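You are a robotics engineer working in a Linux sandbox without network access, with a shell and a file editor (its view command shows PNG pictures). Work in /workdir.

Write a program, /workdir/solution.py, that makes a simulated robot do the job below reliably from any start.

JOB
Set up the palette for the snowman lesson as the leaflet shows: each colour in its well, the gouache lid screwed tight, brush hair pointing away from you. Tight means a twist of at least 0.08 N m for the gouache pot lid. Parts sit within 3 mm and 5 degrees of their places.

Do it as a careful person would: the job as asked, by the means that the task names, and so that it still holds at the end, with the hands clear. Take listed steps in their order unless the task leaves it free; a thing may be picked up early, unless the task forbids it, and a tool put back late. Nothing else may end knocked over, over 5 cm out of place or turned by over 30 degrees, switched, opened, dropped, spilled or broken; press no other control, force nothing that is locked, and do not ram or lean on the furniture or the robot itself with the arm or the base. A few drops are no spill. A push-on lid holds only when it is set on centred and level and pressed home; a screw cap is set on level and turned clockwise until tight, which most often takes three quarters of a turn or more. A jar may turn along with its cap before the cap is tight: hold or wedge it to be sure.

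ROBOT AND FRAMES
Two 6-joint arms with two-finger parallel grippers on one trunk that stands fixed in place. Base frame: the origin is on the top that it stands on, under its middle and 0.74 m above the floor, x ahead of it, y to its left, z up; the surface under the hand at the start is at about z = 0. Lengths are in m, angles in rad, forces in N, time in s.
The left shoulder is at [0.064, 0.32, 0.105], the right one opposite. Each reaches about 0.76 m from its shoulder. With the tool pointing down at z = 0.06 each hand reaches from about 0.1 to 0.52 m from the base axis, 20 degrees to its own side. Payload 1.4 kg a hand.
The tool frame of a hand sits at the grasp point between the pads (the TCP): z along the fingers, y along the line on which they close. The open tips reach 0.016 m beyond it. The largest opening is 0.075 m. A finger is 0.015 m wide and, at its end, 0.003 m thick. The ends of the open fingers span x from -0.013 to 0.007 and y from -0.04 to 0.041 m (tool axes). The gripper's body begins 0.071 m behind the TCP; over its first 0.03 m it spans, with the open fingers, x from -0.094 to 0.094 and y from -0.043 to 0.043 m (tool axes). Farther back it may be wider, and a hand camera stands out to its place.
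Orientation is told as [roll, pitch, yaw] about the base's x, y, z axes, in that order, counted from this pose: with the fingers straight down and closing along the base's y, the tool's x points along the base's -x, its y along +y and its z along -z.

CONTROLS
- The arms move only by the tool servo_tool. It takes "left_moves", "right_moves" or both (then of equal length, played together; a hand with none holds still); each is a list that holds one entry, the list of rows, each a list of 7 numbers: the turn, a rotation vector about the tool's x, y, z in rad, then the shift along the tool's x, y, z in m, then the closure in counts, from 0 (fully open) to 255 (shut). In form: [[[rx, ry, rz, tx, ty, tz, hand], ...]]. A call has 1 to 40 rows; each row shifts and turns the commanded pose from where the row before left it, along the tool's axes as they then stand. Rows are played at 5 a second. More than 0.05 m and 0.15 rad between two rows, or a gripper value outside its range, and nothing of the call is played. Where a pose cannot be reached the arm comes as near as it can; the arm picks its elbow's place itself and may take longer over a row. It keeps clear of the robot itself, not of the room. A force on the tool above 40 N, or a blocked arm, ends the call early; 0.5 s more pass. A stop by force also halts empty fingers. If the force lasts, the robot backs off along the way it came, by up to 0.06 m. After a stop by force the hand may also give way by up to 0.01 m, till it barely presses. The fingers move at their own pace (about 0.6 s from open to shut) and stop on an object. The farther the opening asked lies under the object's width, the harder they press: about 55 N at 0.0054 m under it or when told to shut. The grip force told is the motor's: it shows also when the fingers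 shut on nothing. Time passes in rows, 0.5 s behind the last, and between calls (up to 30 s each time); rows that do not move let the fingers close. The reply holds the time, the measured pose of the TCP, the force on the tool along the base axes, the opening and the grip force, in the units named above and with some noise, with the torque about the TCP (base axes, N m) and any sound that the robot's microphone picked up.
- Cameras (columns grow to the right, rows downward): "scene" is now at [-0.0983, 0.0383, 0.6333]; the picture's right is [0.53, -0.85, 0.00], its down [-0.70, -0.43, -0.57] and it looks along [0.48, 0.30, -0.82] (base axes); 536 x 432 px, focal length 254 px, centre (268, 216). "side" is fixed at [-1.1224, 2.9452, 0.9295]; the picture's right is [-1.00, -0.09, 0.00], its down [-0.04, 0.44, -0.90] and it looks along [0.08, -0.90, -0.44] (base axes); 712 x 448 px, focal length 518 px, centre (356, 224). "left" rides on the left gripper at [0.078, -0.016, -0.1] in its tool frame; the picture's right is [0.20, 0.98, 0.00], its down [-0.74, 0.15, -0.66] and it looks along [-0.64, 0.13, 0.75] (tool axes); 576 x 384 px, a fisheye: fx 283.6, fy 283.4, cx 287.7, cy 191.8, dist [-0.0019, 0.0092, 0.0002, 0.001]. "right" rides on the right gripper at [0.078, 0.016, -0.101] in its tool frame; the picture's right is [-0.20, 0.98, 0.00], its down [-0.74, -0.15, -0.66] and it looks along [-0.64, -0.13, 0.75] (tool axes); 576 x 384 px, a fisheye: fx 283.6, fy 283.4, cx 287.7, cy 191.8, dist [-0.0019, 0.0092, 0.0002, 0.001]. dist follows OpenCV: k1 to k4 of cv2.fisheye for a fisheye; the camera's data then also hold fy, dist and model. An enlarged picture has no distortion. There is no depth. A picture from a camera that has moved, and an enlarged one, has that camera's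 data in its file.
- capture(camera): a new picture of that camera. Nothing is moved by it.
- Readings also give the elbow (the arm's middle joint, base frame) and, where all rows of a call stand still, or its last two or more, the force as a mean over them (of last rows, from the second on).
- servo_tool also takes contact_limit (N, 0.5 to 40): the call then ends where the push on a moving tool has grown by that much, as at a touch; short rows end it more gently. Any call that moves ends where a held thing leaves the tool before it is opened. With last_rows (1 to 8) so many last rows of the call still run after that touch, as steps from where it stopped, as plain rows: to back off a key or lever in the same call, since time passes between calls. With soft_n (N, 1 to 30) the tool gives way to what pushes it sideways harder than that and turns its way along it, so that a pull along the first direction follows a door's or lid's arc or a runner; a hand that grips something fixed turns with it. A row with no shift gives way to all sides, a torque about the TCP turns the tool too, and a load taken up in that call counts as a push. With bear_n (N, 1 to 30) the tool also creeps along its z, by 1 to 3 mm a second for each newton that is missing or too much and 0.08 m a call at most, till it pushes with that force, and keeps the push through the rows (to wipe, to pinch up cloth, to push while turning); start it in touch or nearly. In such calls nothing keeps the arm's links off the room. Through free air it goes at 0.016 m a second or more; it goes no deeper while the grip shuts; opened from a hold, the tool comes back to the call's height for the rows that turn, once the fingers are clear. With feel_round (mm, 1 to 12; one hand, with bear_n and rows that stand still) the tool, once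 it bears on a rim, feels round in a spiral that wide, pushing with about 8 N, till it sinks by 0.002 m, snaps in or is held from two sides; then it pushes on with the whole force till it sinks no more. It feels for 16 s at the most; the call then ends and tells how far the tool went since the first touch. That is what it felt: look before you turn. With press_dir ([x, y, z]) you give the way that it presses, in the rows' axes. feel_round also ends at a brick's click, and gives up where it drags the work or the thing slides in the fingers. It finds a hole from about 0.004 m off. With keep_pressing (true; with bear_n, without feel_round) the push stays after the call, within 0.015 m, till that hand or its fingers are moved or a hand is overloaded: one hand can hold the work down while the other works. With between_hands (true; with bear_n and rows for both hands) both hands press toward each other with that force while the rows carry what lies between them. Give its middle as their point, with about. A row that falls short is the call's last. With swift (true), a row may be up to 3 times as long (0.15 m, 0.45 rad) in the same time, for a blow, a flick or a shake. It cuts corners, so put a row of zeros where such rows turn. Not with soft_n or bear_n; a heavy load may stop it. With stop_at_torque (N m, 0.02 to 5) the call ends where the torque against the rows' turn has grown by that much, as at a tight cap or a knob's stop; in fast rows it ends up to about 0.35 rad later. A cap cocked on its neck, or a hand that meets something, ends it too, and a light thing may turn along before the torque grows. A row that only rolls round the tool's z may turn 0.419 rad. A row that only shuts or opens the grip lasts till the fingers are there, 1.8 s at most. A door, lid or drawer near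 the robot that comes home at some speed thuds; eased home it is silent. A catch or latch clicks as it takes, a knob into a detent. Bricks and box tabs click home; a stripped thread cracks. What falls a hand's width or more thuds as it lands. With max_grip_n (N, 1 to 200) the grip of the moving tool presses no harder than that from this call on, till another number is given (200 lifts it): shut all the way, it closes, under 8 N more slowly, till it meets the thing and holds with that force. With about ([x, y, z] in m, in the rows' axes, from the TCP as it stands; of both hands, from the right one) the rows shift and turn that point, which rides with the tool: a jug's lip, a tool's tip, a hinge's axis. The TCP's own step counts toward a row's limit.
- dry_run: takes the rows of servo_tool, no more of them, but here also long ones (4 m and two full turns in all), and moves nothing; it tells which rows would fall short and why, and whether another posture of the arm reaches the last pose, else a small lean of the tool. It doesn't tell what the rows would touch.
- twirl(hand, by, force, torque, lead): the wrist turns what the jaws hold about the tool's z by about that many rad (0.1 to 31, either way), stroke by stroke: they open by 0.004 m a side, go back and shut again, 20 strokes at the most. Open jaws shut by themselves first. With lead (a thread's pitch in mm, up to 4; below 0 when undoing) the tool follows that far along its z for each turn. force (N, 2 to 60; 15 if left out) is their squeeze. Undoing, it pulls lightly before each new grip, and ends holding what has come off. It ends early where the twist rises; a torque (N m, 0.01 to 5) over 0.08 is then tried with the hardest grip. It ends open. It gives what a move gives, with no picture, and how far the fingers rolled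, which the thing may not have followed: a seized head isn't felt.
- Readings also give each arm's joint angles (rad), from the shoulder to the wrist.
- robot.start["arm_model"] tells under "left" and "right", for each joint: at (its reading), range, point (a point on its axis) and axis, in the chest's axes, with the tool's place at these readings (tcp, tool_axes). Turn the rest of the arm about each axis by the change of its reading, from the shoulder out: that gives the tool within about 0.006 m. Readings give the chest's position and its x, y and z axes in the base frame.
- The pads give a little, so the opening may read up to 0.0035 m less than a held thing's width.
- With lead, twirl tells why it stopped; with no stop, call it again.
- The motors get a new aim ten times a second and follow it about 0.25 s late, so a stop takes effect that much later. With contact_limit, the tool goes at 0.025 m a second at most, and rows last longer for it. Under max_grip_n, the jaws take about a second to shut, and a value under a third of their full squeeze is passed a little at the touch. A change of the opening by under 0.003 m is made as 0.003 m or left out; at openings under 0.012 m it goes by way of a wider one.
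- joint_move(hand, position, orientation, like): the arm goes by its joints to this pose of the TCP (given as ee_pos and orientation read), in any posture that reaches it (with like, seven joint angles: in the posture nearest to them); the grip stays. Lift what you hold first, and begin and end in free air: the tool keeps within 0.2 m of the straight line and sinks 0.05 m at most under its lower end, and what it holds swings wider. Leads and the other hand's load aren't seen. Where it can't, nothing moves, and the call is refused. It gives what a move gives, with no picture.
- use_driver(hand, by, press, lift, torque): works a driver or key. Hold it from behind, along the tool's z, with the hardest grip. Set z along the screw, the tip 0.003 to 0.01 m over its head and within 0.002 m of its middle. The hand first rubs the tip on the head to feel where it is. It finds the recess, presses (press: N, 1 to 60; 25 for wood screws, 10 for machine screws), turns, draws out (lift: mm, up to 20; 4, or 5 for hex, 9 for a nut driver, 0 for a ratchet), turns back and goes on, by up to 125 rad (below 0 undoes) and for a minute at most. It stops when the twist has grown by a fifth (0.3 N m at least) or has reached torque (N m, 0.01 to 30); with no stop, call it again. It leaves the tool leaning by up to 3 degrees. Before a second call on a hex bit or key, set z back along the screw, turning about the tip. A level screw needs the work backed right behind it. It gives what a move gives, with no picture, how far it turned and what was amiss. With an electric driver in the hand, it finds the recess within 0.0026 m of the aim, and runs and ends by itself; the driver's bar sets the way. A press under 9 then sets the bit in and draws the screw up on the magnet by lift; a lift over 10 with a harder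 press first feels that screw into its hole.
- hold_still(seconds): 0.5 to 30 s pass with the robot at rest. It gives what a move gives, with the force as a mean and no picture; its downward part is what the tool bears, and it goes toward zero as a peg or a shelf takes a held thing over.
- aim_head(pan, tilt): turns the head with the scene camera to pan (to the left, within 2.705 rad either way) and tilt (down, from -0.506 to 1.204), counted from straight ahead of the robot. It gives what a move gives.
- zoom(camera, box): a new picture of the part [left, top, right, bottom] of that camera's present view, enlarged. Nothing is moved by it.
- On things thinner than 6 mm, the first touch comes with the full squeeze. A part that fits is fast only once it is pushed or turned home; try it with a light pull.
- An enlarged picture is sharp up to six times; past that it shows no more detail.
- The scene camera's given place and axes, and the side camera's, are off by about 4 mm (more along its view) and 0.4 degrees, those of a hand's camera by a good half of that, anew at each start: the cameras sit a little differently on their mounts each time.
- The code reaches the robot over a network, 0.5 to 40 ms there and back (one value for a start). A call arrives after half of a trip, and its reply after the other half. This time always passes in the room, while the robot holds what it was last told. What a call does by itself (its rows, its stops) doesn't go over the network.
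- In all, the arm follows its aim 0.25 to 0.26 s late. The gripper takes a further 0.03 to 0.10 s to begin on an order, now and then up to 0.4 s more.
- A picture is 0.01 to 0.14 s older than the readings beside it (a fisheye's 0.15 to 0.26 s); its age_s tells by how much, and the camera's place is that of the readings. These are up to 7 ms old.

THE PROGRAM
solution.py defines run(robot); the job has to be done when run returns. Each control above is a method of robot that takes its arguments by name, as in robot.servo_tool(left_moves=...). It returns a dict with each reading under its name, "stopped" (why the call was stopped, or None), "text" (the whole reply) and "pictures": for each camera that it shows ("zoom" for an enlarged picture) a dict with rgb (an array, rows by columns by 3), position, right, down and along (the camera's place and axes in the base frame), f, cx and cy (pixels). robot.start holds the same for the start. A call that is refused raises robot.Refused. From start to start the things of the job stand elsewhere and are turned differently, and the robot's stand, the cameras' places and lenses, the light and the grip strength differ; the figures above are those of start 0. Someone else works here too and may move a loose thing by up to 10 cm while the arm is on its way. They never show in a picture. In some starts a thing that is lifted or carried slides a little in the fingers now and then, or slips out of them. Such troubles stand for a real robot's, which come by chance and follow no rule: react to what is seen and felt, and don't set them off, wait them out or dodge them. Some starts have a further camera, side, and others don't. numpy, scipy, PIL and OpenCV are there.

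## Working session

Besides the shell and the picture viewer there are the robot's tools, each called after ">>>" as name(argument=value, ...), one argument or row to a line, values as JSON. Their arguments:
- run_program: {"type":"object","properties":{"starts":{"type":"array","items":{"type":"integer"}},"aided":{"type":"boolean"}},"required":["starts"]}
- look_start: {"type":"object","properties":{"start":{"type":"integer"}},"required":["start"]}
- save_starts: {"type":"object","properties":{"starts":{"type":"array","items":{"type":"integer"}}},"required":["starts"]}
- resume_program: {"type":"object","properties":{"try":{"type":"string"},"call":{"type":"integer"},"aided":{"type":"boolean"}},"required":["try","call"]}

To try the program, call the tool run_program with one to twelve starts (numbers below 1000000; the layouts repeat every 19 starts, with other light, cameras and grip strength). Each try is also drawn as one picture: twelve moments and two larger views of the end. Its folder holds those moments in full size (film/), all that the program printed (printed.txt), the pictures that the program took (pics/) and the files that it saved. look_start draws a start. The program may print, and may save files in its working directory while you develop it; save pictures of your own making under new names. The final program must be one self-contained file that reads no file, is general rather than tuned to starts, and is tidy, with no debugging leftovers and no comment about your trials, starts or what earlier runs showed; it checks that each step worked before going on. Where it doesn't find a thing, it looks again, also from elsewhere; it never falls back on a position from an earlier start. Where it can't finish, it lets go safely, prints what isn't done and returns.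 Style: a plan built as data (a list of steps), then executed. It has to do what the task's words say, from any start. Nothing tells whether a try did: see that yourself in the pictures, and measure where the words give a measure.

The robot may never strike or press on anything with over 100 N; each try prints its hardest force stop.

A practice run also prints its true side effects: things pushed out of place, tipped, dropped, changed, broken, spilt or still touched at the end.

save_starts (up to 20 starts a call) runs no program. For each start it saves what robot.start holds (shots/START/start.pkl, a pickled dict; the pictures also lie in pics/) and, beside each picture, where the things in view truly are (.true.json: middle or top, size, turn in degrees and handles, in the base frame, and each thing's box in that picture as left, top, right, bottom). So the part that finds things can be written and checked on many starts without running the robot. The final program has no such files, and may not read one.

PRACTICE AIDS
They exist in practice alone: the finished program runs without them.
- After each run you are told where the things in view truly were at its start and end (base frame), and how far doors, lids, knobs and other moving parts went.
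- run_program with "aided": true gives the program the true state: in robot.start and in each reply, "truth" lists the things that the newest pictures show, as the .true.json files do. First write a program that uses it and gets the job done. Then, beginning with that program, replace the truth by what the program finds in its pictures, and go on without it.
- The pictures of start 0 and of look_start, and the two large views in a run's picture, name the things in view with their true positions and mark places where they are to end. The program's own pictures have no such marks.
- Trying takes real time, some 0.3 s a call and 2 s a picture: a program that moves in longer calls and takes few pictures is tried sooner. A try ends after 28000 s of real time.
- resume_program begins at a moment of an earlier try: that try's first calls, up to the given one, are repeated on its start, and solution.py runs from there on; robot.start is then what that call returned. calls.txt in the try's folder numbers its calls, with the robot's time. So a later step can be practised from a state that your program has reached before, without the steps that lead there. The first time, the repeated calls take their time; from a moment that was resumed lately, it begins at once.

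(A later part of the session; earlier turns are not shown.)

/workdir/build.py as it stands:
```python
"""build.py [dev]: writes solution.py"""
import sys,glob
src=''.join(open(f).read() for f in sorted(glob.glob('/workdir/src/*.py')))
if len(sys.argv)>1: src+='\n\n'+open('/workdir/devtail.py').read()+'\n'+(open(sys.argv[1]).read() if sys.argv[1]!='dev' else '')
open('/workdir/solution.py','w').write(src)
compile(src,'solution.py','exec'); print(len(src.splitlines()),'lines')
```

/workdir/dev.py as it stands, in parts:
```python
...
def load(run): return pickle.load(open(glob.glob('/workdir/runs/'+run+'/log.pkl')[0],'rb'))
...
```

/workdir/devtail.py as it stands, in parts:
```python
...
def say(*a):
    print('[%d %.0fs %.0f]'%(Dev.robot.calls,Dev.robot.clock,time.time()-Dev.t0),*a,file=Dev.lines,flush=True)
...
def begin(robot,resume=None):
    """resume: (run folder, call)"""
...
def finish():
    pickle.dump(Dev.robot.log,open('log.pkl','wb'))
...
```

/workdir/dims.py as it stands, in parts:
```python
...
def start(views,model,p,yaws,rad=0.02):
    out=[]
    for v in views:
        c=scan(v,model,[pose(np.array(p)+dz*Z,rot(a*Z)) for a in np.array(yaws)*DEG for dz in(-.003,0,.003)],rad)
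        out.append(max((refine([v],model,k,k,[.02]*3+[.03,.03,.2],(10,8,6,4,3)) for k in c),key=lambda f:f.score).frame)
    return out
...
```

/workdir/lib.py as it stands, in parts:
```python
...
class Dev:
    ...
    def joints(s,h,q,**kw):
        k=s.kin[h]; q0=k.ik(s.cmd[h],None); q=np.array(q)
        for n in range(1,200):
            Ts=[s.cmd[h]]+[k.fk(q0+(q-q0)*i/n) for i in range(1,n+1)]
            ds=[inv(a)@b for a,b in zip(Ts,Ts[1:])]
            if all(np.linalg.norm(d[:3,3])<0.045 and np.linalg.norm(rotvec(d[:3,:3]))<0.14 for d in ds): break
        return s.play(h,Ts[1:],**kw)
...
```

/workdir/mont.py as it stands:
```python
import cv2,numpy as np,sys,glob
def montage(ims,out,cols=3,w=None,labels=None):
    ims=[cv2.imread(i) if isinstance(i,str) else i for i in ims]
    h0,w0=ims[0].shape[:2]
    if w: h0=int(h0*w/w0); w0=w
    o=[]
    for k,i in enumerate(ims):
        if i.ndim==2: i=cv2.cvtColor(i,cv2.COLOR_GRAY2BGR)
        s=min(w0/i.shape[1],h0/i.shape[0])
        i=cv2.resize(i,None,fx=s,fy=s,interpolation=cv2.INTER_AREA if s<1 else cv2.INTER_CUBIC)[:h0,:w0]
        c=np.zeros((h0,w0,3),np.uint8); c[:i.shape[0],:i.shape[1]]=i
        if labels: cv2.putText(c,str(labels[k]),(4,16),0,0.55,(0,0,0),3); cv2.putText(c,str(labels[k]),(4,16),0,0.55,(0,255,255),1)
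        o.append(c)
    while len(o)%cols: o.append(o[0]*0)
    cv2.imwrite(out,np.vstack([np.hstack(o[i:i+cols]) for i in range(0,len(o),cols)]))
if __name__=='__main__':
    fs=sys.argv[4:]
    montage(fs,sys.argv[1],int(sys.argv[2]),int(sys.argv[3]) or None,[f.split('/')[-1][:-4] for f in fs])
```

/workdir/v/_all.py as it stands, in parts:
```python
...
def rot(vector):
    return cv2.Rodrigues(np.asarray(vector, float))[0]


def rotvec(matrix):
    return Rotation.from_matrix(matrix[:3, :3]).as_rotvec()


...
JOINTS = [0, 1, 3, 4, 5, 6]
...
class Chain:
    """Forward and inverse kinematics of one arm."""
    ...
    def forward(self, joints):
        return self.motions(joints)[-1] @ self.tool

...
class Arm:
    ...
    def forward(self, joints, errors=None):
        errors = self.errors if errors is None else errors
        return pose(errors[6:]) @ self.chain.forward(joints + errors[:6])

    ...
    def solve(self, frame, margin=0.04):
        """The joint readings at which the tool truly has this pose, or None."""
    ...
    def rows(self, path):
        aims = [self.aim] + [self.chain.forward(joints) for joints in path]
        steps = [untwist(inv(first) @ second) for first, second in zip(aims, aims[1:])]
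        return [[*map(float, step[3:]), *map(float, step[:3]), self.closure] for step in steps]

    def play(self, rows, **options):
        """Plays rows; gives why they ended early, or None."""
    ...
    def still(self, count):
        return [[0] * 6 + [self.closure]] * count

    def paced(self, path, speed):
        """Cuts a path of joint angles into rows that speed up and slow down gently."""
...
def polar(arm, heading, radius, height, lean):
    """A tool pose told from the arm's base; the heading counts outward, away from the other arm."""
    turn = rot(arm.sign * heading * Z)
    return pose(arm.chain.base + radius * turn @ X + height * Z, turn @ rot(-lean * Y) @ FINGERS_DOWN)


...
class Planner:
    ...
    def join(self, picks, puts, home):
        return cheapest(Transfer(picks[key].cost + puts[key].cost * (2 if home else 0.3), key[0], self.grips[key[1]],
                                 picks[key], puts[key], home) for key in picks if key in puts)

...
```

View /workdir/v/a.png

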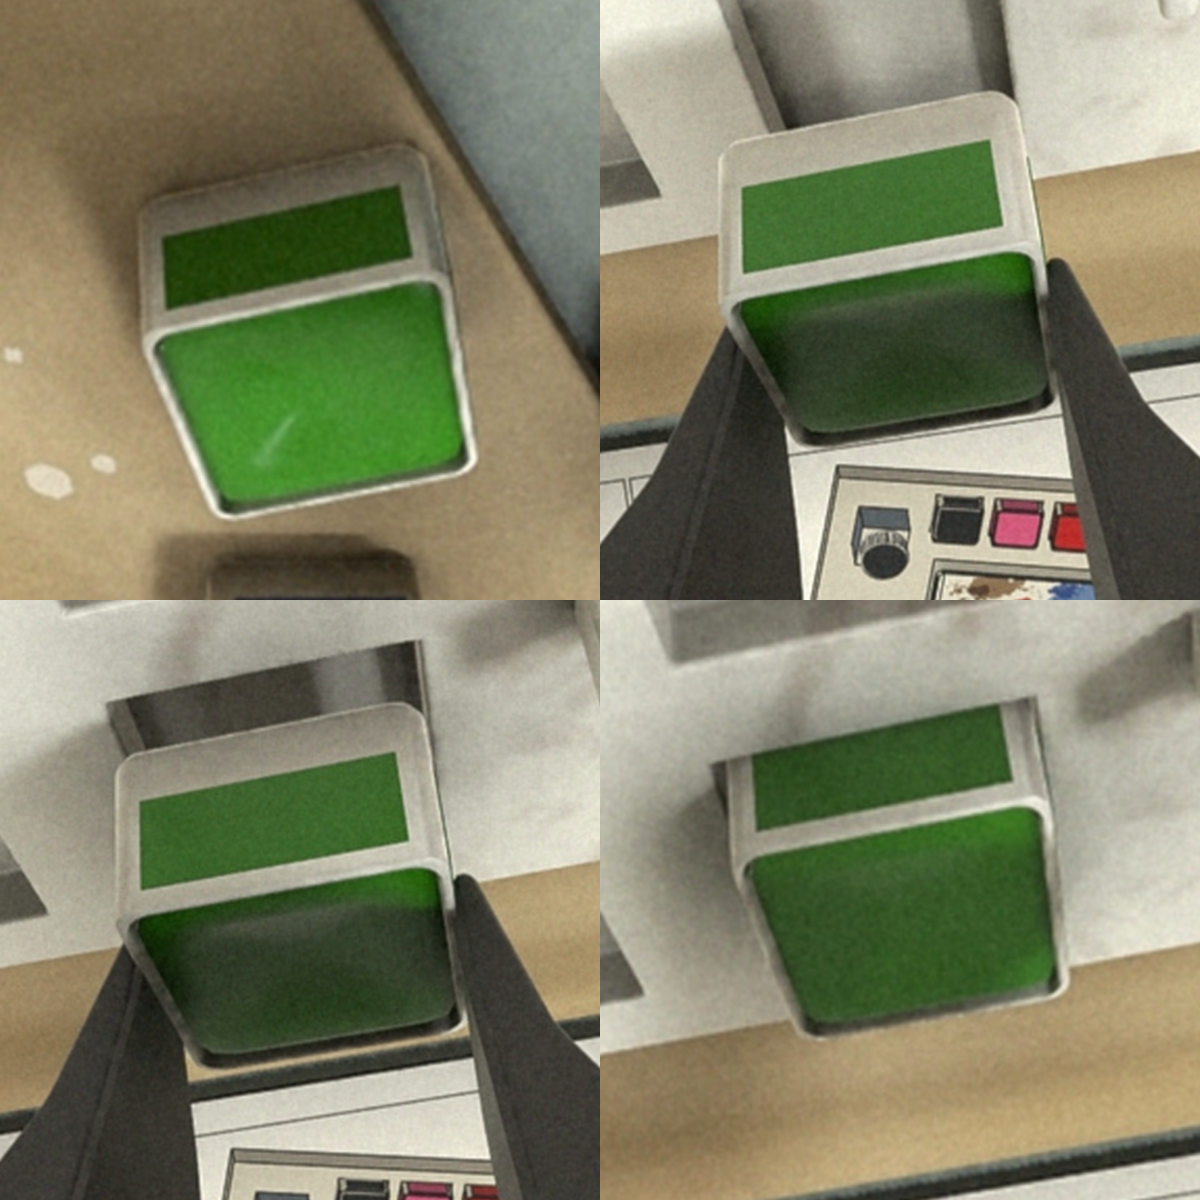

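```bash
cd /workdir && for d in runs/010* runs/011*; do stat -c '%w %y %n' $d/solution.py $d/printed.txt $d/film.png | cut -c1-19,36-56,72-; done | head -40; cat runs/011_start3/calls.txt | cut -c1-200 | head -60; python - <<'E'
import pickle
T=pickle.load(open('truth.pkl','rb'))
print(type(T)); t=T[3]
for x in (t.values() if isinstance(t,dict) else t): print(x)
E
```

```text
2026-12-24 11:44:05 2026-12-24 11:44:05. runs/010_start38/solution.py
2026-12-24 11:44:06 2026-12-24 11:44:11. runs/010_start38/printed.txt
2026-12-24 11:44:27 1970-01-01 00:00:00. runs/010_start38/film.png
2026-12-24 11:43:44 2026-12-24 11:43:44. runs/010_start41/solution.py
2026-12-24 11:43:44 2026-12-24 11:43:45. runs/010_start41/printed.txt
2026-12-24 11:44:10 1970-01-01 00:00:00. runs/010_start41/film.png
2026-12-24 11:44:07 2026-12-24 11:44:07. runs/010_start45/solution.py
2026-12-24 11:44:07 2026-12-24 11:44:13. runs/010_start45/printed.txt
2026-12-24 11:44:31 1970-01-01 00:00:00. runs/010_start45/film.png
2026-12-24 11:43:45 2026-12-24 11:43:45. runs/010_start48/solution.py
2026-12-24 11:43:46 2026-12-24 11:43:47. runs/010_start48/printed.txt
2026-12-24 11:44:12 1970-01-01 00:00:00. runs/010_start48/film.png
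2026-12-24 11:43:45 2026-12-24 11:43:45. runs/010_start53/solution.py
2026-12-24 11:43:45 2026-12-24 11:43:46. runs/010_start53/printed.txt
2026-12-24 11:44:10 1970-01-01 00:00:00. runs/010_start53/film.png
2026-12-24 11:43:45 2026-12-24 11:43:45. runs/010_start56/solution.py
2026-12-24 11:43:46 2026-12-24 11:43:47. runs/010_start56/printed.txt
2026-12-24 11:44:27 1970-01-01 00:00:00. runs/010_start56/film.png
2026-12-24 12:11:17 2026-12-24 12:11:17. runs/011_start3/solution.py
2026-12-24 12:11:18 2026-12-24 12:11:18. runs/011_start3/printed.txt
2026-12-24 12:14:11 1970-01-01 00:00:00. runs/011_start3/film.png
1 3.0 s aim_head
2 3.0 s capture
3 8.6 s servo_tool
4 14.2 s servo_tool
5 14.2 s zoom
6 14.4 s zoom
7 14.4 s zoom
8 14.4 s zoom
9 14.4 s zoom
10 14.5 s zoom
11 14.5 s zoom
12 14.5 s zoom
13 14.5 s zoom
14 14.6 s zoom
15 14.6 s zoom
16 47.7 s servo_tool
17 54.1 s servo_tool
18 54.1 s capture
19 54.1 s zoom
20 54.2 s capture
21 57.0 s servo_tool
22 57.0 s capture
23 61.1 s servo_tool
24 61.1 s capture
25 64.8 s servo_tool
26 64.9 s zoom
27 66.5 s servo_tool
28 68.0 s servo_tool
29 68.9 s servo_tool
30 70.2 s servo_tool
31 72.4 s servo_tool
32 73.9 s servo_tool
33 77.2 s servo_tool
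34 77.2 s zoom
35 77.4 s capture
36 78.7 s servo_tool
37 79.7 s servo_tool
38 80.6 s servo_tool
39 80.6 s zoom
40 81.5 s servo_tool
41 82.4 s servo_tool
42 83.3 s servo_tool
43 84.2 s servo_tool
44 85.2 s servo_tool
45 86.5 s servo_tool
46 87.6 s servo_tool
47 88.7 s servo_tool
48 89.8 s servo_tool
49 91.2 s servo_tool
50 91.2 s zoom
<class 'dict'>
{'name': 'ochre paint pan', 'centre': [0.431, 0.215, 0.02], 'size': [0.034, 0.034, 0.022], 'yaw': -179.0, 'tilt': 0, 'foot_top_z': [0.009, 0.031], 'box': [154, 85, 206, 140]}
{'name': 'orange paint pan', 'centre': [0.31, 0.225, 0.02], 'size': [0.034, 0.034, 0.022], 'yaw': -156.0, 'tilt': 0, 'foot_top_z': [0.009, 0.031], 'box': [158, -73, 244, -3]}
{'name': 'lemon paint pan', 'centre': [0.515, 0.302, 0.02], 'size': [0.034, 0.034, 0.022], 'yaw': 143.0, 'tilt': 0, 'foot_top_z': [0.009, 0.031], 'box': [243, 175, 289, 221]}
{'name': 'leaf green paint pan', 'centre': [0.203, 0.174, 0.02], 'size': [0.034, 0.034, 0.022], 'yaw': -19.0, 'tilt': 0, 'foot_top_z': [0.009, 0.031]}
{'name': 'turquoise paint pan', 'centre': [0.348, 0.34, 0.019], 'size': [0.034, 0.034, 0.022], 'yaw': 28.0, 'tilt': 25, 'foot_top_z': [-0.001, 0.039], 'box': [326, 10, 391, 77]}
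{'name': 'cobalt paint pan', 'centre': [0.241, 0.238, 0.02], 'size': [0.034, 0.034, 0.022], 'yaw': -127.0, 'tilt': 0, 'foot_top_z': [0.009, 0.031], 'box': [192, -135, 281, -91]}
{'name': 'violet paint pan', 'centre': [0.092, 0.018, 0.011], 'size': [0.034, 0.034, 0.022], 'yaw': 50.0, 'tilt': 0, 'foot_top_z': [0.0, 0.022]}
{'name': 'grey paint pan', 'centre': [0.488, 0.174, 0.02], 'size': [0.034, 0.034, 0.022], 'yaw': 13.0, 'tilt': 0, 'foot_top_z': [0.009, 0.031], 'box': [119, 137, 166, 180]}
{'name': 'sienna paint pan', 'centre': [0.104, 0.125, 0.011], 'size': [0.034, 0.034, 0.022], 'yaw': 67.0, 'tilt': 0, 'foot_top_z': [0.0, 0.022]}
{'name': 'red paint pan', 'centre': [0.48, 0.112, 0.02], 'size': [0.034, 0.034, 0.022], 'yaw': 174.0, 'tilt': 0, 'foot_top_z': [0.009, 0.031], 'box': [68, 120, 112, 169]}
{'name': 'rose paint pan', 'centre': [0.189, -0.008, 0.02], 'size': [0.034, 0.034, 0.022], 'yaw': 146.0, 'tilt': 0, 'foot_top_z': [0.009, 0.031]}
{'name': 'black paint pan', 'centre': [0.417, 0.157, 0.02], 'size': [0.034, 0.034, 0.022], 'yaw': -173.0, 'tilt': 0, 'foot_top_z': [0.009, 0.031], 'box': [89, 63, 148, 120]}
{'name': 'mixing dish', 'centre': [0.3, -0.385, 0.02], 'size': [0.15, 0.056, 0.021], 'yaw': 0.0, 'tilt': 0, 'foot_top_z': [0.009, 0.03]}
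{'name': 'steel dipper', 'centre': [0.457, -0.4, 0.032], 'size': [0.05, 0.05, 0.046], 'yaw': 25.0, 'tilt': 0, 'foot_top_z': [0.009, 0.055]}
{'name': 'square gouache pot', 'centre': [0.163, 0.244, 0.028], 'size': [0.036, 0.036, 0.046], 'yaw': -20.0, 'tilt': 16, 'foot_top_z': [0.0, 0.056]}
{'name': 'teal wash brush', 'centre': [0.349, -0.475, 0.029], 'size': [0.198, 0.03, 0.009], 'yaw': 0.0, 'tilt': 0, 'foot_top_z': [0.025, 0.034]}
```

```bash
cd /workdir && cat > x2.py <<'E'
def run(robot):
    job=begin(robot); arm=job.arms[1]; out=[]
    try:
        print(os.getcwd(),os.cpu_count(),os.path.exists('/workdir/runs/011_start3/start.pkl'))
        q0=arm.solve(polar(arm,-0.1,0.42,0.14,0.35))
        arm.play(arm.paced([q0],1.0)+arm.still(2))
        def go(tag,qs,still=0):
            arm.play(arm.rows(qs)+arm.still(still)); out.append((tag,qs[-1],arm.joints.copy(),arm.reading.copy(),arm.reply['right_joint angles'],arm.reply['right_contact_force']))
        q=q0.copy(); go('start',[q])
        for d in [1]*16+[-1]*24:
            q=q+d*.001; go('s1',[q])
        for d in [3]*8+[-3]*8:
            q=q+d*.001; go('s3',[q])
        for k in range(3): go('wait',[q],2)
        for d in [6,6,-6,-6,-6,10,10,-10,-10,20,-20,40,-40]:
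            q=q+d*.001; go('big',[q],1)
        rng=np.random.default_rng(0)
        for k in range(8):
            q=q0+rng.normal(0,.003,6); go('wig',[q+a*.001 for a in(14,-11,8,-5,0)],1)
        for k in range(8):
            q=q0+rng.normal(0,.003,6); go('back',[q+a*.001 for a in(20,20,12,6,3,0)],1)
        for k in range(8):
            q=q0+rng.normal(0,.003,6); go('fast',[q+a*.001 for a in(25,25,0)],1)
    except Exception: say(traceback.format_exc())
    pickle.dump(out,open('out.pkl','wb')); finish()
E
python build.py x2.py
```

```text
1729 lines
```

>>> run_program(
  starts=[0],
)

```text
start 0: the program ran to its end; ended at 99 s after 98 calls; force stops 0; side effects: none; picture: runs/012_start0/film.png
truly, at the start (base frame, m): ochre paint pan middle [0.406, 0.588, 0.02], turned 161.0 degrees; orange paint pan middle [0.199, 0.37, 0.02], turned -99.0 degrees; lemon paint pan middle [0.487, 0.697, 0.02], turned 43.0 degrees; leaf green paint pan middle [0.279, 0.547, 0.02], turned -1.0 degrees; turquoise paint pan middle [0.478, 0.597, 0.02], turned 114.0 degrees; cobalt paint pan middle [0.343, 0.538, 0.02], turned 130.0 degrees; violet paint pan middle [0.044, 0.508, 0.011], turned 30.0 degrees; grey paint pan middle [0.331, 0.726, 0.02], turned 119.0 degrees; sienna paint pan middle [0.234, 0.66, 0.02], turned -24.0 degrees; red paint pan middle [0.414, 0.515, 0.02], turned 81.0 degrees; rose paint pan middle [0.099, 0.429, 0.011], turned 43.0 degrees; black paint pan middle [0.412, 0.715, 0.02], turned 166.0 degrees; mixing dish middle [0.3, 0.015, 0.02], turned 0.0 degrees; steel dipper middle [0.505, -0.045, 0.032], turned -94.0 degrees; square gouache pot middle [0.143, 0.434, 0.026], turned -79.0 degrees; teal wash brush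 middle [0.349, -0.075, 0.029], turned 0.0 degrees
truly, at the end (base frame, m): ochre paint pan middle [0.406, 0.588, 0.02], turned 161.0 degrees; orange paint pan middle [0.199, 0.37, 0.02], turned -99.0 degrees; lemon paint pan middle [0.487, 0.697, 0.02], turned 43.0 degrees; leaf green paint pan middle [0.279, 0.547, 0.02], turned -1.0 degrees; turquoise paint pan middle [0.478, 0.597, 0.02], turned 114.0 degrees; cobalt paint pan middle [0.343, 0.538, 0.02], turned 130.0 degrees; violet paint pan middle [0.044, 0.508, 0.011], turned 30.0 degrees; grey paint pan middle [0.331, 0.726, 0.02], turned 119.0 degrees; sienna paint pan middle [0.234, 0.66, 0.02], turned -24.0 degrees; red paint pan middle [0.414, 0.515, 0.02], turned 81.0 degrees; rose paint pan middle [0.099, 0.429, 0.011], turned 43.0 degrees; black paint pan middle [0.412, 0.715, 0.02], turned 166.0 degrees; mixing dish middle [0.3, 0.015, 0.02], turned 0.0 degrees; steel dipper middle [0.505, -0.045, 0.032], turned -94.0 degrees; square gouache pot middle [0.143, 0.434, 0.026], turned -79.0 degrees; teal wash brush middle [0.349, -0.075, 0.029], turned 0.0 degrees
/workdir/runs/012_start0 2 True
```

```bash
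cd /workdir && cat > t19.py <<'E'
from dev import *
o=pickle.load(open('runs/012_start0/out.pkl','rb'))
q0=o[0][1]
last=None
for tag,q,j,F,jr,f in o:
    print('%5s cmd %s  pos %s  lag %s'%(tag,np.round((q-q0)[0]*1e3).astype(int),' '.join('%6.1f'%v for v in (j-q0)*1e3),' '.join('%6.1f'%v for v in (q-j)*1e3)))
E
python t19.py
```

```text
start cmd 0  pos    1.4   -4.6    4.0    1.6    1.9    5.1  lag   -1.4    4.6   -4.0   -1.6   -1.9   -5.1
   s1 cmd 1  pos    0.2   -3.0    3.0    1.0   -0.5    4.0  lag    0.8    4.0   -2.0   -0.0    1.5   -3.0
   s1 cmd 2  pos    0.5   -4.2    6.6   -1.5   -0.4    4.3  lag    1.5    6.2   -4.6    3.5    2.4   -2.3
   s1 cmd 3  pos    2.7    5.0   -5.3    8.3    3.6    4.5  lag    0.3   -2.0    8.3   -5.3   -0.6   -1.5
   s1 cmd 4  pos    4.3    2.0    9.5    1.5    3.4    4.1  lag   -0.3    2.0   -5.5    2.5    0.6   -0.1
   s1 cmd 5  pos    3.5    2.4    6.1    4.5    1.1    3.3  lag    1.5    2.6   -1.1    0.5    3.9    1.7
   s1 cmd 6  pos    3.4    1.9   12.5    0.6    1.4    4.1  lag    2.6    4.1   -6.5    5.4    4.6    1.9
   s1 cmd 7  pos    7.2    8.4    0.9   12.7    5.7    4.9  lag   -0.2   -1.4    6.1   -5.7    1.3    2.1
   s1 cmd 8  pos    7.2    7.8    3.0   11.2    5.7    5.0  lag    0.8    0.2    5.0   -3.2    2.3    3.0
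   s1 cmd 9  pos    9.9    6.9    8.7    9.5    6.2    6.5  lag   -0.9    2.1    0.3   -0.5    2.8    2.5
   s1 cmd 10  pos    9.9    4.8   17.5    4.8    5.2    6.6  lag    0.1    5.2   -7.5    5.2    4.8    3.4
   s1 cmd 11  pos   10.7   16.4   -0.3   18.0    6.8    5.4  lag    0.3   -5.4   11.3   -7.0    4.2    5.6
   s1 cmd 12  pos   11.0   15.9    1.2   16.9    6.9    5.7  lag    1.0   -3.9   10.8   -4.9    5.1    6.3
   s1 cmd 13  pos   14.1   13.4   12.2   13.4    7.2    6.7  lag   -1.1   -0.4    0.8   -0.4    5.8    6.3
   s1 cmd 14  pos   13.5   12.1   14.1   12.9    7.4   13.8  lag    0.5    1.9   -0.1    1.1    6.6    0.2
   s1 cmd 15  pos   16.2   16.3    9.6   19.2   10.9   12.5  lag   -1.2   -1.3    5.4   -4.2    4.1    2.5
   s1 cmd 16  pos   14.8   15.2   16.5   16.4    8.5   11.3  lag    1.2    0.8   -0.5   -0.4    7.5    4.7
   s1 cmd 15  pos   13.7   16.5   13.4   18.2    8.2   10.3  lag    1.3   -1.5    1.6   -3.2    6.8    4.7
   s1 cmd 14  pos   14.8   17.0    5.8   22.3    8.5   11.3  lag   -0.8   -3.0    8.2   -8.3    5.5    2.7
   s1 cmd 13  pos   15.2   12.0   12.9   11.1   12.8   11.6  lag   -2.2    1.0    0.1    1.9    0.2    1.4
   s1 cmd 12  pos   12.1   13.9    5.8   16.3   10.4   10.6  lag   -0.1   -1.9    6.2   -4.3    1.6    1.4
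   s1 cmd 11  pos   12.1   11.8    8.8   13.5   10.5   10.6  lag   -1.1   -0.8    2.2   -2.5    0.5    0.4
   s1 cmd 10  pos   10.9    7.2   14.5    9.3    8.4   10.4  lag   -0.9    2.8   -4.5    0.7    1.6   -0.4
   s1 cmd 9  pos    8.9    8.0    7.1   10.0    8.8   11.3  lag    0.1    1.0    1.9   -1.0    0.2   -2.3
   s1 cmd 8  pos    9.1   13.2   -2.4   14.3    8.9   11.5  lag   -1.1   -5.2   10.4   -6.3   -0.9   -3.5
   s1 cmd 7  pos    7.3    8.3    3.0    8.8    6.7   10.7  lag   -0.3   -1.3    4.0   -1.8    0.3   -3.7
   s1 cmd 6  pos    7.9    7.7    4.6    7.8    8.9   11.3  lag   -1.9   -1.7    1.4   -1.8   -2.9   -5.3
   s1 cmd 5  pos    5.4    9.5   -1.5    9.1    7.7   10.7  lag   -0.4   -4.5    6.5   -4.1   -2.7   -5.7
   s1 cmd 4  pos    4.2    3.0    4.8    3.3    3.7    4.9  lag   -0.2    1.0   -0.8    0.7    0.3   -0.9
   s1 cmd 3  pos    5.0    3.5    3.6    3.9    6.0    5.6  lag   -2.0   -0.5   -0.6   -0.9   -3.0   -2.6
   s1 cmd 2  pos    3.8    6.6   -4.8    4.3    5.3    3.5  lag   -1.8   -4.6    6.8   -2.3   -3.3   -1.5
   s1 cmd 1  pos    2.5    0.7    3.2   -2.9    3.6    4.3  lag   -1.5    0.3   -2.2    3.9   -2.6   -3.3
   s1 cmd 0  pos    2.5    0.8    2.7   -2.5    3.6    4.3  lag   -2.5   -0.8   -2.7    2.5   -3.6   -4.3
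   s1 cmd -1  pos    2.4    2.0   -3.5    0.5    3.5    4.1  lag   -3.4   -3.0    2.5   -1.5   -4.5   -5.1
   s1 cmd -2  pos    0.0    3.9  -13.0    5.1    3.4    3.8  lag   -2.0   -5.9   11.0   -7.1   -5.4   -5.8
   s1 cmd -3  pos   -0.6   -5.4    2.8   -8.4    1.8   -0.5  lag   -2.4    2.4   -5.8    5.4   -4.8   -2.5
   s1 cmd -4  pos   -3.8   -3.6    1.3   -7.7   -0.6   -1.7  lag   -0.2   -0.4   -5.3    3.7   -3.4   -2.3
   s1 cmd -5  pos   -3.6   -3.7   -2.1   -5.2   -0.6   -1.5  lag   -1.4   -1.3   -2.9    0.2   -4.4   -3.5
   s1 cmd -6  pos   -4.8  -11.6    3.6  -10.1   -4.8   -7.3  lag   -1.2    5.6   -9.6    4.1   -1.2    1.3
   s1 cmd -7  pos   -5.6   -9.0   -4.0   -8.9   -4.4   -6.1  lag   -1.4    2.0   -3.0    1.9   -2.6   -0.9
   s1 cmd -8  pos   -6.7   -7.8   -8.6   -5.6   -5.5   -9.1  lag   -1.3   -0.2    0.6   -2.4   -2.5    1.1
   s3 cmd -5  pos   -6.1  -12.3    6.5  -11.2   -6.0  -10.4  lag    1.1    7.3  -11.5    6.2    1.0    5.4
   s3 cmd -2  pos   -4.1   -5.6    0.9   -3.4   -5.8   -2.0  lag    2.1    3.6   -2.9    1.4    3.8    0.0
   s3 cmd 1  pos    0.6   -5.1    8.8   -2.7   -2.5   -1.3  lag    0.4    6.1   -7.8    3.7    3.5    2.3
   s3 cmd 4  pos    2.9   -6.1   13.3   -3.2    0.3    0.8  lag    1.1   10.1   -9.3    7.2    3.7    3.2
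   s3 cmd 7  pos    8.7    4.6    9.8    3.7   10.2    9.2  lag   -1.7    2.4   -2.8    3.3   -3.2   -2.2
   s3 cmd 10  pos    8.0    9.3   10.1    7.6    6.8    8.5  lag    2.0    0.7   -0.1    2.4    3.2    1.5
   s3 cmd 13  pos   10.4    9.9   18.5    9.6    9.9    9.0  lag    2.6    3.1   -5.5    3.4    3.1    4.0
   s3 cmd 16  pos   14.9   13.3   20.1   11.8   14.0    9.5  lag    1.1    2.7   -4.1    4.2    2.0    6.5
   s3 cmd 13  pos   11.0   13.3   16.4   11.4   10.9   12.4  lag    2.0   -0.3   -3.4    1.6    2.1    0.6
   s3 cmd 10  pos    8.4   11.7   11.7   10.7    8.2    9.9  lag    1.6   -1.7   -1.7   -0.7    1.8    0.1
   s3 cmd 7  pos    4.3    9.6    2.9   11.5    3.7    5.0  lag    2.7   -2.6    4.1   -4.5    3.3    2.0
   s3 cmd 4  pos    3.3    2.5    7.7    4.8    1.1    3.1  lag    0.7    1.5   -3.7   -0.8    2.9    0.9
   s3 cmd 1  pos    2.3    4.8   -6.5    6.7    2.1    6.0  lag   -1.3   -3.8    7.5   -5.7   -1.1   -5.0
   s3 cmd -2  pos   -3.3    0.9   -4.9    0.9   -2.1    2.6  lag    1.3   -2.9    2.9   -2.9    0.1   -4.6
   s3 cmd -5  pos   -4.2   -7.2   -1.4   -7.4   -5.5   -3.9  lag   -0.8    2.2   -3.6    2.4    0.5   -1.1
   s3 cmd -8  pos   -8.6   -7.5   -7.8   -6.7   -9.7   -4.3  lag    0.6   -0.5   -0.2   -1.3    1.7   -3.7
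 wait cmd -8  pos   -8.2   -7.1   -8.4   -6.5   -8.5   -4.0  lag    0.2   -0.9    0.4   -1.5    0.5   -4.0
 wait cmd -8  pos   -8.2   -9.2   -5.4   -9.4   -8.6   -4.0  lag    0.2    1.2   -2.6    1.4    0.6   -4.0
 wait cmd -8  pos   -8.2   -9.2   -5.4   -9.4   -8.6   -4.0  lag    0.2    1.2   -2.6    1.4    0.6   -4.0
  big cmd -2  pos   -2.6   -1.3   -4.3   -5.4   -2.6   -1.5  lag    0.6   -0.7    2.3    3.4    0.6   -0.5
  big cmd 4  pos    2.7    3.8    0.9    3.3   -2.1   -0.3  lag    1.3    0.2    3.1    0.7    6.1    4.3
  big cmd -2  pos   -3.4    0.5   -9.1    5.6   -5.1   -0.4  lag    1.4   -2.5    7.1   -7.6    3.1   -1.6
  big cmd -8  pos   -6.9   -5.6  -11.3   -3.1   -6.0   -2.7  lag   -1.1   -2.4    3.3   -4.9   -2.0   -5.3
  big cmd -14  pos  -14.0  -14.4  -11.4  -12.1  -14.7  -13.9  lag   -0.0    0.4   -2.6   -1.9    0.7   -0.1
  big cmd -4  pos   -6.8   -4.0   -9.6    0.7   -9.5  -12.0  lag    2.8    0.0    5.6   -4.7    5.5    8.0
  big cmd 6  pos    4.0    0.9   10.8    3.3   -1.0    2.9  lag    2.0    5.1   -4.8    2.7    7.0    3.1
  big cmd -4  pos   -5.4  -10.6    1.8   -4.2   -5.2   -3.2  lag    1.4    6.6   -5.8    0.2    1.2   -0.8
  big cmd -14  pos  -14.4  -13.8  -16.2   -7.8  -12.8  -14.3  lag    0.4   -0.2    2.2   -6.2   -1.2    0.3
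  big cmd 6  pos    5.3    5.1    3.6    8.3    6.4    4.1  lag    0.7    0.9    2.4   -2.3   -0.4    1.9
  big cmd -14  pos  -15.2  -15.8  -14.4  -10.7  -16.0  -12.2  lag    1.2    1.8    0.4   -3.3    2.0   -1.8
  big cmd 26  pos   22.1   20.2   27.9   23.2   22.7   16.5  lag    3.9    5.8   -1.9    2.8    3.3    9.5
  big cmd -14  pos  -13.6  -13.5  -15.6  -11.7  -12.6  -13.5  lag   -0.4   -0.5    1.6   -2.3   -1.4   -0.5
  wig cmd 0  pos    1.9   -2.4    3.5   -4.1   -0.7    0.9  lag   -1.5    2.0   -1.6    4.4   -0.9    0.2
  wig cmd 4  pos    1.8   -1.3    0.8   -7.5   -6.7    0.8  lag    2.1    4.1   -2.9    3.7    4.8   -0.7
  wig cmd -7  pos   -5.9   -1.1   -8.8    1.8   -2.9    0.1  lag   -1.1    0.4    5.0   -4.0    1.3   -1.1
  wig cmd 1  pos   -0.1    2.4   -1.2    4.8   -4.4    1.8  lag    1.3    0.7    0.8   -0.7    2.4   -0.7
  wig cmd 3  pos    2.4    3.0   -7.5   -0.5   -2.5    1.3  lag    0.3   -2.7    5.2   -2.2    1.1   -0.7
  wig cmd -3  pos   -2.7    7.1  -15.3    7.2   -3.6    1.2  lag   -0.3   -7.8   14.8   -5.6    4.2   -0.1
  wig cmd -2  pos   -3.8   -1.4    4.8    1.5   -8.6    4.0  lag    1.8    1.0   -2.5    2.9    4.8    0.6
  wig cmd 4  pos    4.2    1.8   -2.3    1.6    2.1    5.8  lag   -0.1    0.6    3.1   -2.5    2.3    0.1
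 back cmd 5  pos    6.9    9.4  -10.5    7.1    3.3    3.7  lag   -1.5   -5.4   11.5  -10.7   -3.3   -1.7
 back cmd -4  pos   -6.2    3.7   -1.0    5.3   -7.1   -0.2  lag    2.4   -2.5    2.3   -3.2    3.5   -1.8
 back cmd -1  pos   -1.9    4.1   -5.4    5.3    2.0    0.1  lag    0.6   -7.7   10.6   -6.8   -1.0   -0.9
 back cmd 5  pos    4.7    3.6    5.9   -6.5   -3.8    3.4  lag    0.1    0.3   -4.0   -0.1    3.9   -1.4
 back cmd 3  pos    2.8    3.7    0.3   -0.9   -3.4    4.5  lag    0.2   -5.5    5.2   -3.0    1.4   -1.7
 back cmd 0  pos   -1.4    8.9   -0.5   -0.4   -4.2   -6.1  lag    1.6   -2.9    1.0   -1.5    3.0    2.8
 back cmd -4  pos   -3.2    8.6   -8.7    9.0   -1.1    5.5  lag   -0.6   -6.8   10.4   -5.2   -1.2   -0.4
 back cmd -1  pos   -0.2   10.2   -7.9    2.8    6.3    6.4  lag   -0.6   -5.5    6.6   -5.0   -5.5   -3.3
 fast cmd 0  pos    2.8   -3.8    6.1  -10.2    5.4    9.1  lag   -2.3    2.1  -10.1    6.0   -3.9   -6.2
 fast cmd 0  pos   -2.7    0.3    4.1   -5.4   -5.2   -0.6  lag    2.2   -3.5   -1.5    1.6    3.1    2.5
 fast cmd -7  pos   -5.6    6.2   -2.7   -2.5    0.8    2.3  lag   -1.2   -5.1    1.0    2.8   -1.1   -1.7
 fast cmd 2  pos    4.3   -1.5    6.9    2.6    5.1    3.1  lag   -2.2   -0.8   -2.6   -0.5   -2.6    0.4
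 fast cmd 2  pos    2.9    3.3   10.5  -11.8    3.7    1.8  lag   -0.5   -0.8  -10.3    7.5   -4.1   -4.1
 fast cmd -4  pos   -0.9   -2.5   14.2  -15.8    0.4    1.0  lag   -3.3    3.3  -16.0   12.7   -3.5   -0.2
 fast cmd 1  pos   -0.2   10.6   -5.3    4.7    4.6    1.7  lag    1.3   -6.7    5.3   -1.6   -0.4    1.7
 fast cmd -7  pos   -5.9    4.3    4.2   -0.4    4.7    1.9  lag   -1.2   -0.6   -3.1    1.7   -3.6   -0.8
```

```bash
cd /workdir && cat > t19.py <<'E'
from dev import *
o=pickle.load(open('runs/012_start0/out.pkl','rb'))
ch=Chain(pickle.load(open('runs/012_start0/start.pkl','rb')),'right')
q0=o[0][1]; H=rot(q0[0]*Z)
for tag,q,j,F,jr,f in o[:30]+o[55:62]+o[-24:]:
    jr=np.array(jr)[JOINTS]; C=ch.forward(q); G=ch.forward(jr)
    print('%5s'%tag,'joint lag %s'%(' '.join('%5.1f'%v for v in (q-jr)*1e3)),'| pose-cmd',' '.join('%5.1f'%v for v in np.r_[(F[:3,3]-C[:3,3])@H,rotvec(F@inv(C))@H]*1e3),'| pose-fk',' '.join('%5.1f'%v for v in np.r_[(F[:3,3]-G[:3,3])@H,rotvec(F@inv(G))@H]*1e3))
E
python t19.py
```

```text
start joint lag  -1.1   4.6  -2.2  -2.8  -2.2  -5.0 | pose-cmd  -1.4   0.5   0.6   0.0   1.0  -4.0 | pose-fk  -0.1   0.2  -0.5   0.4   0.5   0.4
   s1 joint lag  -0.1   3.6   0.8  -1.8   0.8  -2.0 | pose-cmd  -0.6   0.1   1.0   2.5  -2.0  -3.0 | pose-fk  -0.2  -0.2  -0.6   1.1   0.5  -1.5
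   s1 joint lag   0.9   4.6  -2.2   1.2   1.8  -3.0 | pose-cmd  -0.4  -0.1   1.2   3.1  -5.0  -2.8 | pose-fk  -0.1  -0.2   0.0   0.4  -1.5   0.4
   s1 joint lag  -0.1  -1.4   7.8  -4.8  -0.2  -2.0 | pose-cmd   0.4  -0.1   1.4  -0.1  -1.0  -1.8 | pose-fk  -0.0  -0.2  -0.1  -0.5   0.5   0.0
   s1 joint lag  -1.1   1.6  -5.2   1.2   0.8  -1.0 | pose-cmd  -0.7   0.2  -0.7   0.6   1.0   0.4 | pose-fk   0.2  -0.4   0.1  -0.5  -1.5   0.0
   s1 joint lag  -0.1   2.6  -1.2   0.2   2.8  -0.0 | pose-cmd  -0.3  -0.1   0.7   3.1  -2.0   1.4 | pose-fk   0.0  -0.6   0.0   0.5  -0.5   0.4
   s1 joint lag   0.9   3.6  -5.2   5.2   3.8   1.0 | pose-cmd  -0.3  -0.4  -0.1   3.7  -3.0   0.6 | pose-fk  -0.3  -0.6  -0.2   0.5   0.5  -0.6
   s1 joint lag  -1.1  -1.4   6.8  -4.8   1.8   2.0 | pose-cmd  -0.1   0.2   1.0   0.6   1.0   2.6 | pose-fk  -0.4  -0.5  -0.2  -0.5   1.5  -1.0
   s1 joint lag  -0.1  -0.4   5.8  -3.8   2.8   3.0 | pose-cmd   0.2  -0.1   1.4   1.2  -1.9   2.9 | pose-fk  -0.1  -0.4   0.0  -0.4  -0.5  -1.0
   s1 joint lag  -1.1   0.6   1.8  -0.8   3.8   2.0 | pose-cmd  -0.2   0.7   0.9   1.9  -1.9   4.1 | pose-fk  -0.3  -0.3   0.2  -1.1  -0.5  -0.1
   s1 joint lag  -0.1   5.6  -8.2   5.2   4.8   3.0 | pose-cmd  -0.5   0.6   0.1   3.5  -2.9   4.7 | pose-fk   0.1  -0.1   0.1  -0.1  -0.5   0.3
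   s1 joint lag  -1.1  -5.4  11.8  -7.8   3.8   4.0 | pose-cmd   0.8   0.3   0.8   2.3   1.1   6.3 | pose-fk   0.1  -0.6  -0.1  -0.0  -0.5   0.3
   s1 joint lag  -0.1  -4.4  11.8  -6.8   4.8   5.0 | pose-cmd   1.1   0.2   1.3   3.0  -1.9   6.6 | pose-fk   0.2  -0.5  -0.0  -0.0  -1.5   0.3
   s1 joint lag  -0.1  -0.4   1.8  -1.8   3.8   6.0 | pose-cmd  -0.0   1.1   0.0   3.6   0.2   8.8 | pose-fk   0.0   0.7  -0.2   1.9  -0.4   1.9
   s1 joint lag   0.9   0.6   2.8  -0.8   6.8   2.0 | pose-cmd   0.1   0.9   0.7   6.2  -2.8   1.7 | pose-fk  -0.3   0.2  -0.2   0.4  -0.4  -1.4
   s1 joint lag  -2.1  -3.4   8.8  -4.8   4.8   3.0 | pose-cmd   0.1   1.0   0.8   3.1   0.2   4.7 | pose-fk  -0.7  -0.5  -0.1  -0.5   0.6  -1.7
   s1 joint lag   0.9  -0.4   1.8  -2.8   5.8   4.0 | pose-cmd  -0.3   0.5   0.1   5.7   0.2   5.5 | pose-fk   0.0   0.1  -0.1   1.5  -1.4   0.9
   s1 joint lag  -0.1  -1.4   1.8  -3.8   5.8   3.0 | pose-cmd  -0.5   0.4  -0.3   5.0   3.2   5.3 | pose-fk   0.1  -0.5  -0.1   0.5  -0.4   0.6
   s1 joint lag  -1.1  -2.4   7.8  -7.8   3.8   2.0 | pose-cmd  -0.3   1.1   0.8   4.3   3.2   5.1 | pose-fk  -0.1   0.1  -0.1   1.4   0.6   0.9
   s1 joint lag  -2.1   1.6  -0.2   1.2   0.8   1.0 | pose-cmd   0.4   0.9   0.4  -0.2  -2.9   3.6 | pose-fk   0.2  -0.1  -0.2  -0.6  -0.4   0.3
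   s1 joint lag  -0.1  -1.4   5.8  -2.8   1.8   2.0 | pose-cmd   0.2   0.3   0.8   1.0   0.1   2.0 | pose-fk  -0.3  -0.0  -0.1  -0.0   1.6  -0.6
   s1 joint lag  -1.1  -2.4   4.8  -3.8  -1.2  -1.0 | pose-cmd  -0.2   0.5   0.2   0.4   1.1   1.7 | pose-fk  -0.3   0.2  -0.1   1.3  -0.4   1.9
   s1 joint lag  -2.1   3.6  -4.2   2.2   0.8  -2.0 | pose-cmd  -0.9   0.7  -0.2   1.6   1.1   1.1 | pose-fk  -0.5  -0.4  -0.5   0.2   2.6   0.6
   s1 joint lag  -1.1   0.6   2.8  -2.8  -0.2  -1.0 | pose-cmd   0.1   0.1   0.9   0.9  -1.9  -2.2 | pose-fk   0.2  -0.4  -0.0   0.8  -1.4  -2.3
   s1 joint lag  -2.1  -5.4  10.8  -4.8  -1.2  -2.0 | pose-cmd   0.7   0.5   0.7   0.3   1.1  -2.5 | pose-fk  -0.5  -0.3  -0.1   0.8   1.6  -2.3
   s1 joint lag  -1.1  -1.4   2.8  -0.8  -2.2  -5.0 | pose-cmd   0.4   0.4   0.6   1.5  -1.0  -3.1 | pose-fk  -0.0   0.0   0.4   2.0  -0.4   1.3
   s1 joint lag  -2.1  -2.4   1.8  -1.8  -3.2  -4.0 | pose-cmd  -0.2   0.6  -0.4  -1.0   2.0  -4.0 | pose-fk  -0.2   0.0   0.2   0.8  -0.4  -1.3
   s1 joint lag  -1.1  -4.4   5.8  -2.8  -4.2  -5.0 | pose-cmd   0.4  -0.0  -0.1  -0.7   2.0  -5.9 | pose-fk  -0.2  -0.0   0.1   1.7   0.6  -0.9
   s1 joint lag  -1.1   1.6  -2.2   1.2   0.8  -1.0 | pose-cmd  -0.1   0.2   0.2   0.6  -1.0  -0.6 | pose-fk   0.2  -0.5   0.2  -0.5  -0.5  -1.0
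   s1 joint lag  -2.1   0.6  -1.2   0.2  -2.2  -2.0 | pose-cmd  -0.4   0.4  -0.4  -1.9   2.0  -1.5 | pose-fk  -0.2  -0.2  -0.3  -0.5   1.5  -1.0
   s3 joint lag  -1.1   2.6  -4.2   2.2  -0.2  -3.0 | pose-cmd  -0.3   0.5  -0.1   0.9  -1.0  -0.0 | pose-fk   0.1  -0.1   0.0  -0.0  -0.5   1.8
   s3 joint lag   0.9  -0.4  -0.2  -1.8   0.8  -5.0 | pose-cmd  -0.4   0.2  -0.3   2.9   2.0  -3.4 | pose-fk   0.1   0.2  -0.0   0.4  -0.5   1.8
 wait joint lag   0.9  -0.4   1.8  -1.8   0.8  -5.0 | pose-cmd  -0.3   0.2  -0.3   2.0   2.0  -3.8 | pose-fk  -0.2   0.2  -0.6  -0.5   1.5   1.5
 wait joint lag   0.9  -0.4   1.8  -1.8   0.8  -5.0 | pose-cmd  -0.3   0.2  -0.2   2.0   0.0  -3.8 | pose-fk  -0.2   0.2  -0.5  -0.6  -0.5   1.5
 wait joint lag   0.9  -0.4   1.8  -1.8   0.8  -5.0 | pose-cmd  -0.3   0.2  -0.2   2.0   0.0  -3.8 | pose-fk  -0.2   0.2  -0.5  -0.6  -0.5   1.5
  big joint lag  -0.1  -1.4   2.8   2.2  -0.2  -0.0 | pose-cmd   1.2  -0.1   0.5   0.7  -5.0  -0.9 | pose-fk   0.1  -0.2   0.2   0.9  -1.5  -0.9
  big joint lag   0.9  -0.4   3.8   1.2   5.8   4.0 | pose-cmd   0.7   0.3   1.0   4.3  -4.0   4.8 | pose-fk  -0.3  -0.1   0.0   0.2   0.5  -0.0
  wig joint lag  -0.7   0.2   1.7   2.5   0.1   1.1 | pose-cmd   0.6   0.5   0.5  -0.9  -4.8   1.4 | pose-fk  -0.3   0.2  -0.2  -0.7  -0.5  -0.3
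  wig joint lag   0.8   1.4  -1.3   2.4   2.9  -1.9 | pose-cmd   0.1  -0.0   0.9   4.8  -4.9  -1.0 | pose-fk  -0.2  -0.3   0.7   1.4  -2.5   0.6
  wig joint lag  -1.1  -0.1   4.0  -3.0   2.1  -1.0 | pose-cmd  -0.0   0.7   1.4   1.6  -1.4   0.6 | pose-fk  -0.1  -0.1   0.4  -0.7  -0.5  -0.4
  wig joint lag   2.1  -1.3   2.4  -1.7   2.8  -1.0 | pose-cmd  -0.1  -0.1   0.5   2.5  -0.8  -1.2 | pose-fk  -0.2   0.2   0.4  -0.5  -1.5   0.9
  wig joint lag  -0.4  -2.2   5.5  -2.6   0.4  -1.4 | pose-cmd   0.6   0.1   0.3   1.3  -0.3  -0.5 | pose-fk  -0.0  -0.2  -0.3   0.5   0.5   0.2
  wig joint lag  -1.1  -7.1  14.3  -4.2   4.4  -1.0 | pose-cmd   1.9   0.8   1.0   4.0  -1.5   1.6 | pose-fk  -0.3  -0.4  -0.2  -0.5   1.5  -0.1
  wig joint lag   1.9   2.2  -3.9   3.6   5.0   1.5 | pose-cmd   0.1   0.0  -0.2   4.3  -1.5   0.3 | pose-fk   0.1   0.0  -0.1   0.1   0.5  -0.8
  wig joint lag  -1.1  -0.1   3.6  -1.8   2.1   0.9 | pose-cmd  -0.0   0.4   1.0   2.1  -1.2   1.0 | pose-fk  -0.4  -0.3   0.1   0.4   0.5  -1.6
 back joint lag  -0.7  -5.5  12.8  -9.5  -2.3  -1.1 | pose-cmd  -0.1   0.1   0.7  -2.6   4.6  -1.2 | pose-fk  -0.6   0.2  -0.4  -0.8   2.5  -0.2
 back joint lag   2.0  -1.3   2.1  -2.8   3.2  -2.0 | pose-cmd  -0.3  -0.3  -0.5   3.9   3.4  -2.8 | pose-fk  -0.1  -0.1  -0.5   0.2   1.5  -0.0
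 back joint lag   0.6  -7.9  13.0  -9.3  -1.3  -0.8 | pose-cmd   0.8  -0.4  -0.3  -0.7   3.8  -1.8 | pose-fk   0.1   0.0  -0.5   0.2  -0.5  -0.0
 back joint lag  -0.4  -0.5  -2.3  -0.5   3.9  -1.0 | pose-cmd  -0.9   0.7  -1.1   4.1   3.8  -0.1 | pose-fk  -0.3  -0.2  -0.2   0.1   0.5  -0.8
 back joint lag  -0.1  -6.3   6.2  -4.8  -0.2  -2.2 | pose-cmd   0.5   0.2  -0.8   1.9   3.3  -1.3 | pose-fk   0.1   0.1   0.1   1.3  -1.5   0.7
 back joint lag   1.0  -3.4   1.3  -2.7   2.6   1.7 | pose-cmd  -0.1  -0.3  -0.9   1.9   3.3   2.1 | pose-fk   0.1  -0.2   0.2   0.0  -1.5   0.6
 back joint lag   0.1  -6.5   9.5  -6.0  -0.5   0.0 | pose-cmd   1.1   0.1   0.1  -1.0   1.5  -0.1 | pose-fk   0.3   0.2   0.2  -0.5  -1.5   0.0
 back joint lag   0.0  -4.7   6.5  -5.1  -4.5  -3.9 | pose-cmd   0.3  -0.5  -0.5  -4.1   3.8  -4.3 | pose-fk   0.0   0.1  -0.3  -1.2   0.5   0.9
 fast joint lag  -2.6   0.8  -8.2   5.0  -3.7  -6.1 | pose-cmd  -0.8   0.6  -1.9  -1.5   2.0  -4.9 | pose-fk  -0.2  -0.2  -0.0  -0.1  -0.5  -0.5
 fast joint lag   1.4  -4.7   0.4   0.3   2.6   1.8 | pose-cmd   0.1  -0.5  -1.8   2.0   3.4   1.2 | pose-fk  -0.2  -0.3  -0.1   0.2  -0.5  -0.0
 fast joint lag  -0.9  -5.3   3.0   0.5  -2.5  -1.4 | pose-cmd   1.0   0.4  -1.7  -0.4   1.3  -0.8 | pose-fk   0.1   0.4  -0.4   1.4  -0.5   0.6
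 fast joint lag  -3.0  -1.7  -2.0  -0.7  -0.7   0.5 | pose-cmd  -0.7   0.5  -1.1  -2.6   3.8   1.7 | pose-fk  -0.2  -0.6   0.2  -1.7  -0.5  -1.5
 fast joint lag  -0.8  -1.9  -9.0   6.9  -3.6  -4.3 | pose-cmd  -0.4  -0.3  -3.0  -2.4   3.5  -4.7 | pose-fk  -0.2  -0.2   0.1  -0.5  -0.5  -0.1
 fast joint lag  -3.4   3.3 -14.9  11.1  -3.4  -1.2 | pose-cmd  -0.4   0.8  -2.8  -3.2   0.0   1.9 | pose-fk   0.1  -0.1  -0.3  -0.5  -0.5   0.9
 fast joint lag   2.0  -7.5   6.7  -1.7  -1.0   0.4 | pose-cmd   0.9  -0.7  -1.2  -1.0   3.0   0.2 | pose-fk  -0.4   0.3  -0.1   0.2   0.5   2.2
 fast joint lag  -1.2  -0.8  -3.2   1.4  -2.1  -0.9 | pose-cmd  -0.3  -0.1  -1.1  -3.1   2.0  -0.8 | pose-fk   0.0  -0.3   0.1  -1.4  -0.5  -0.5
```

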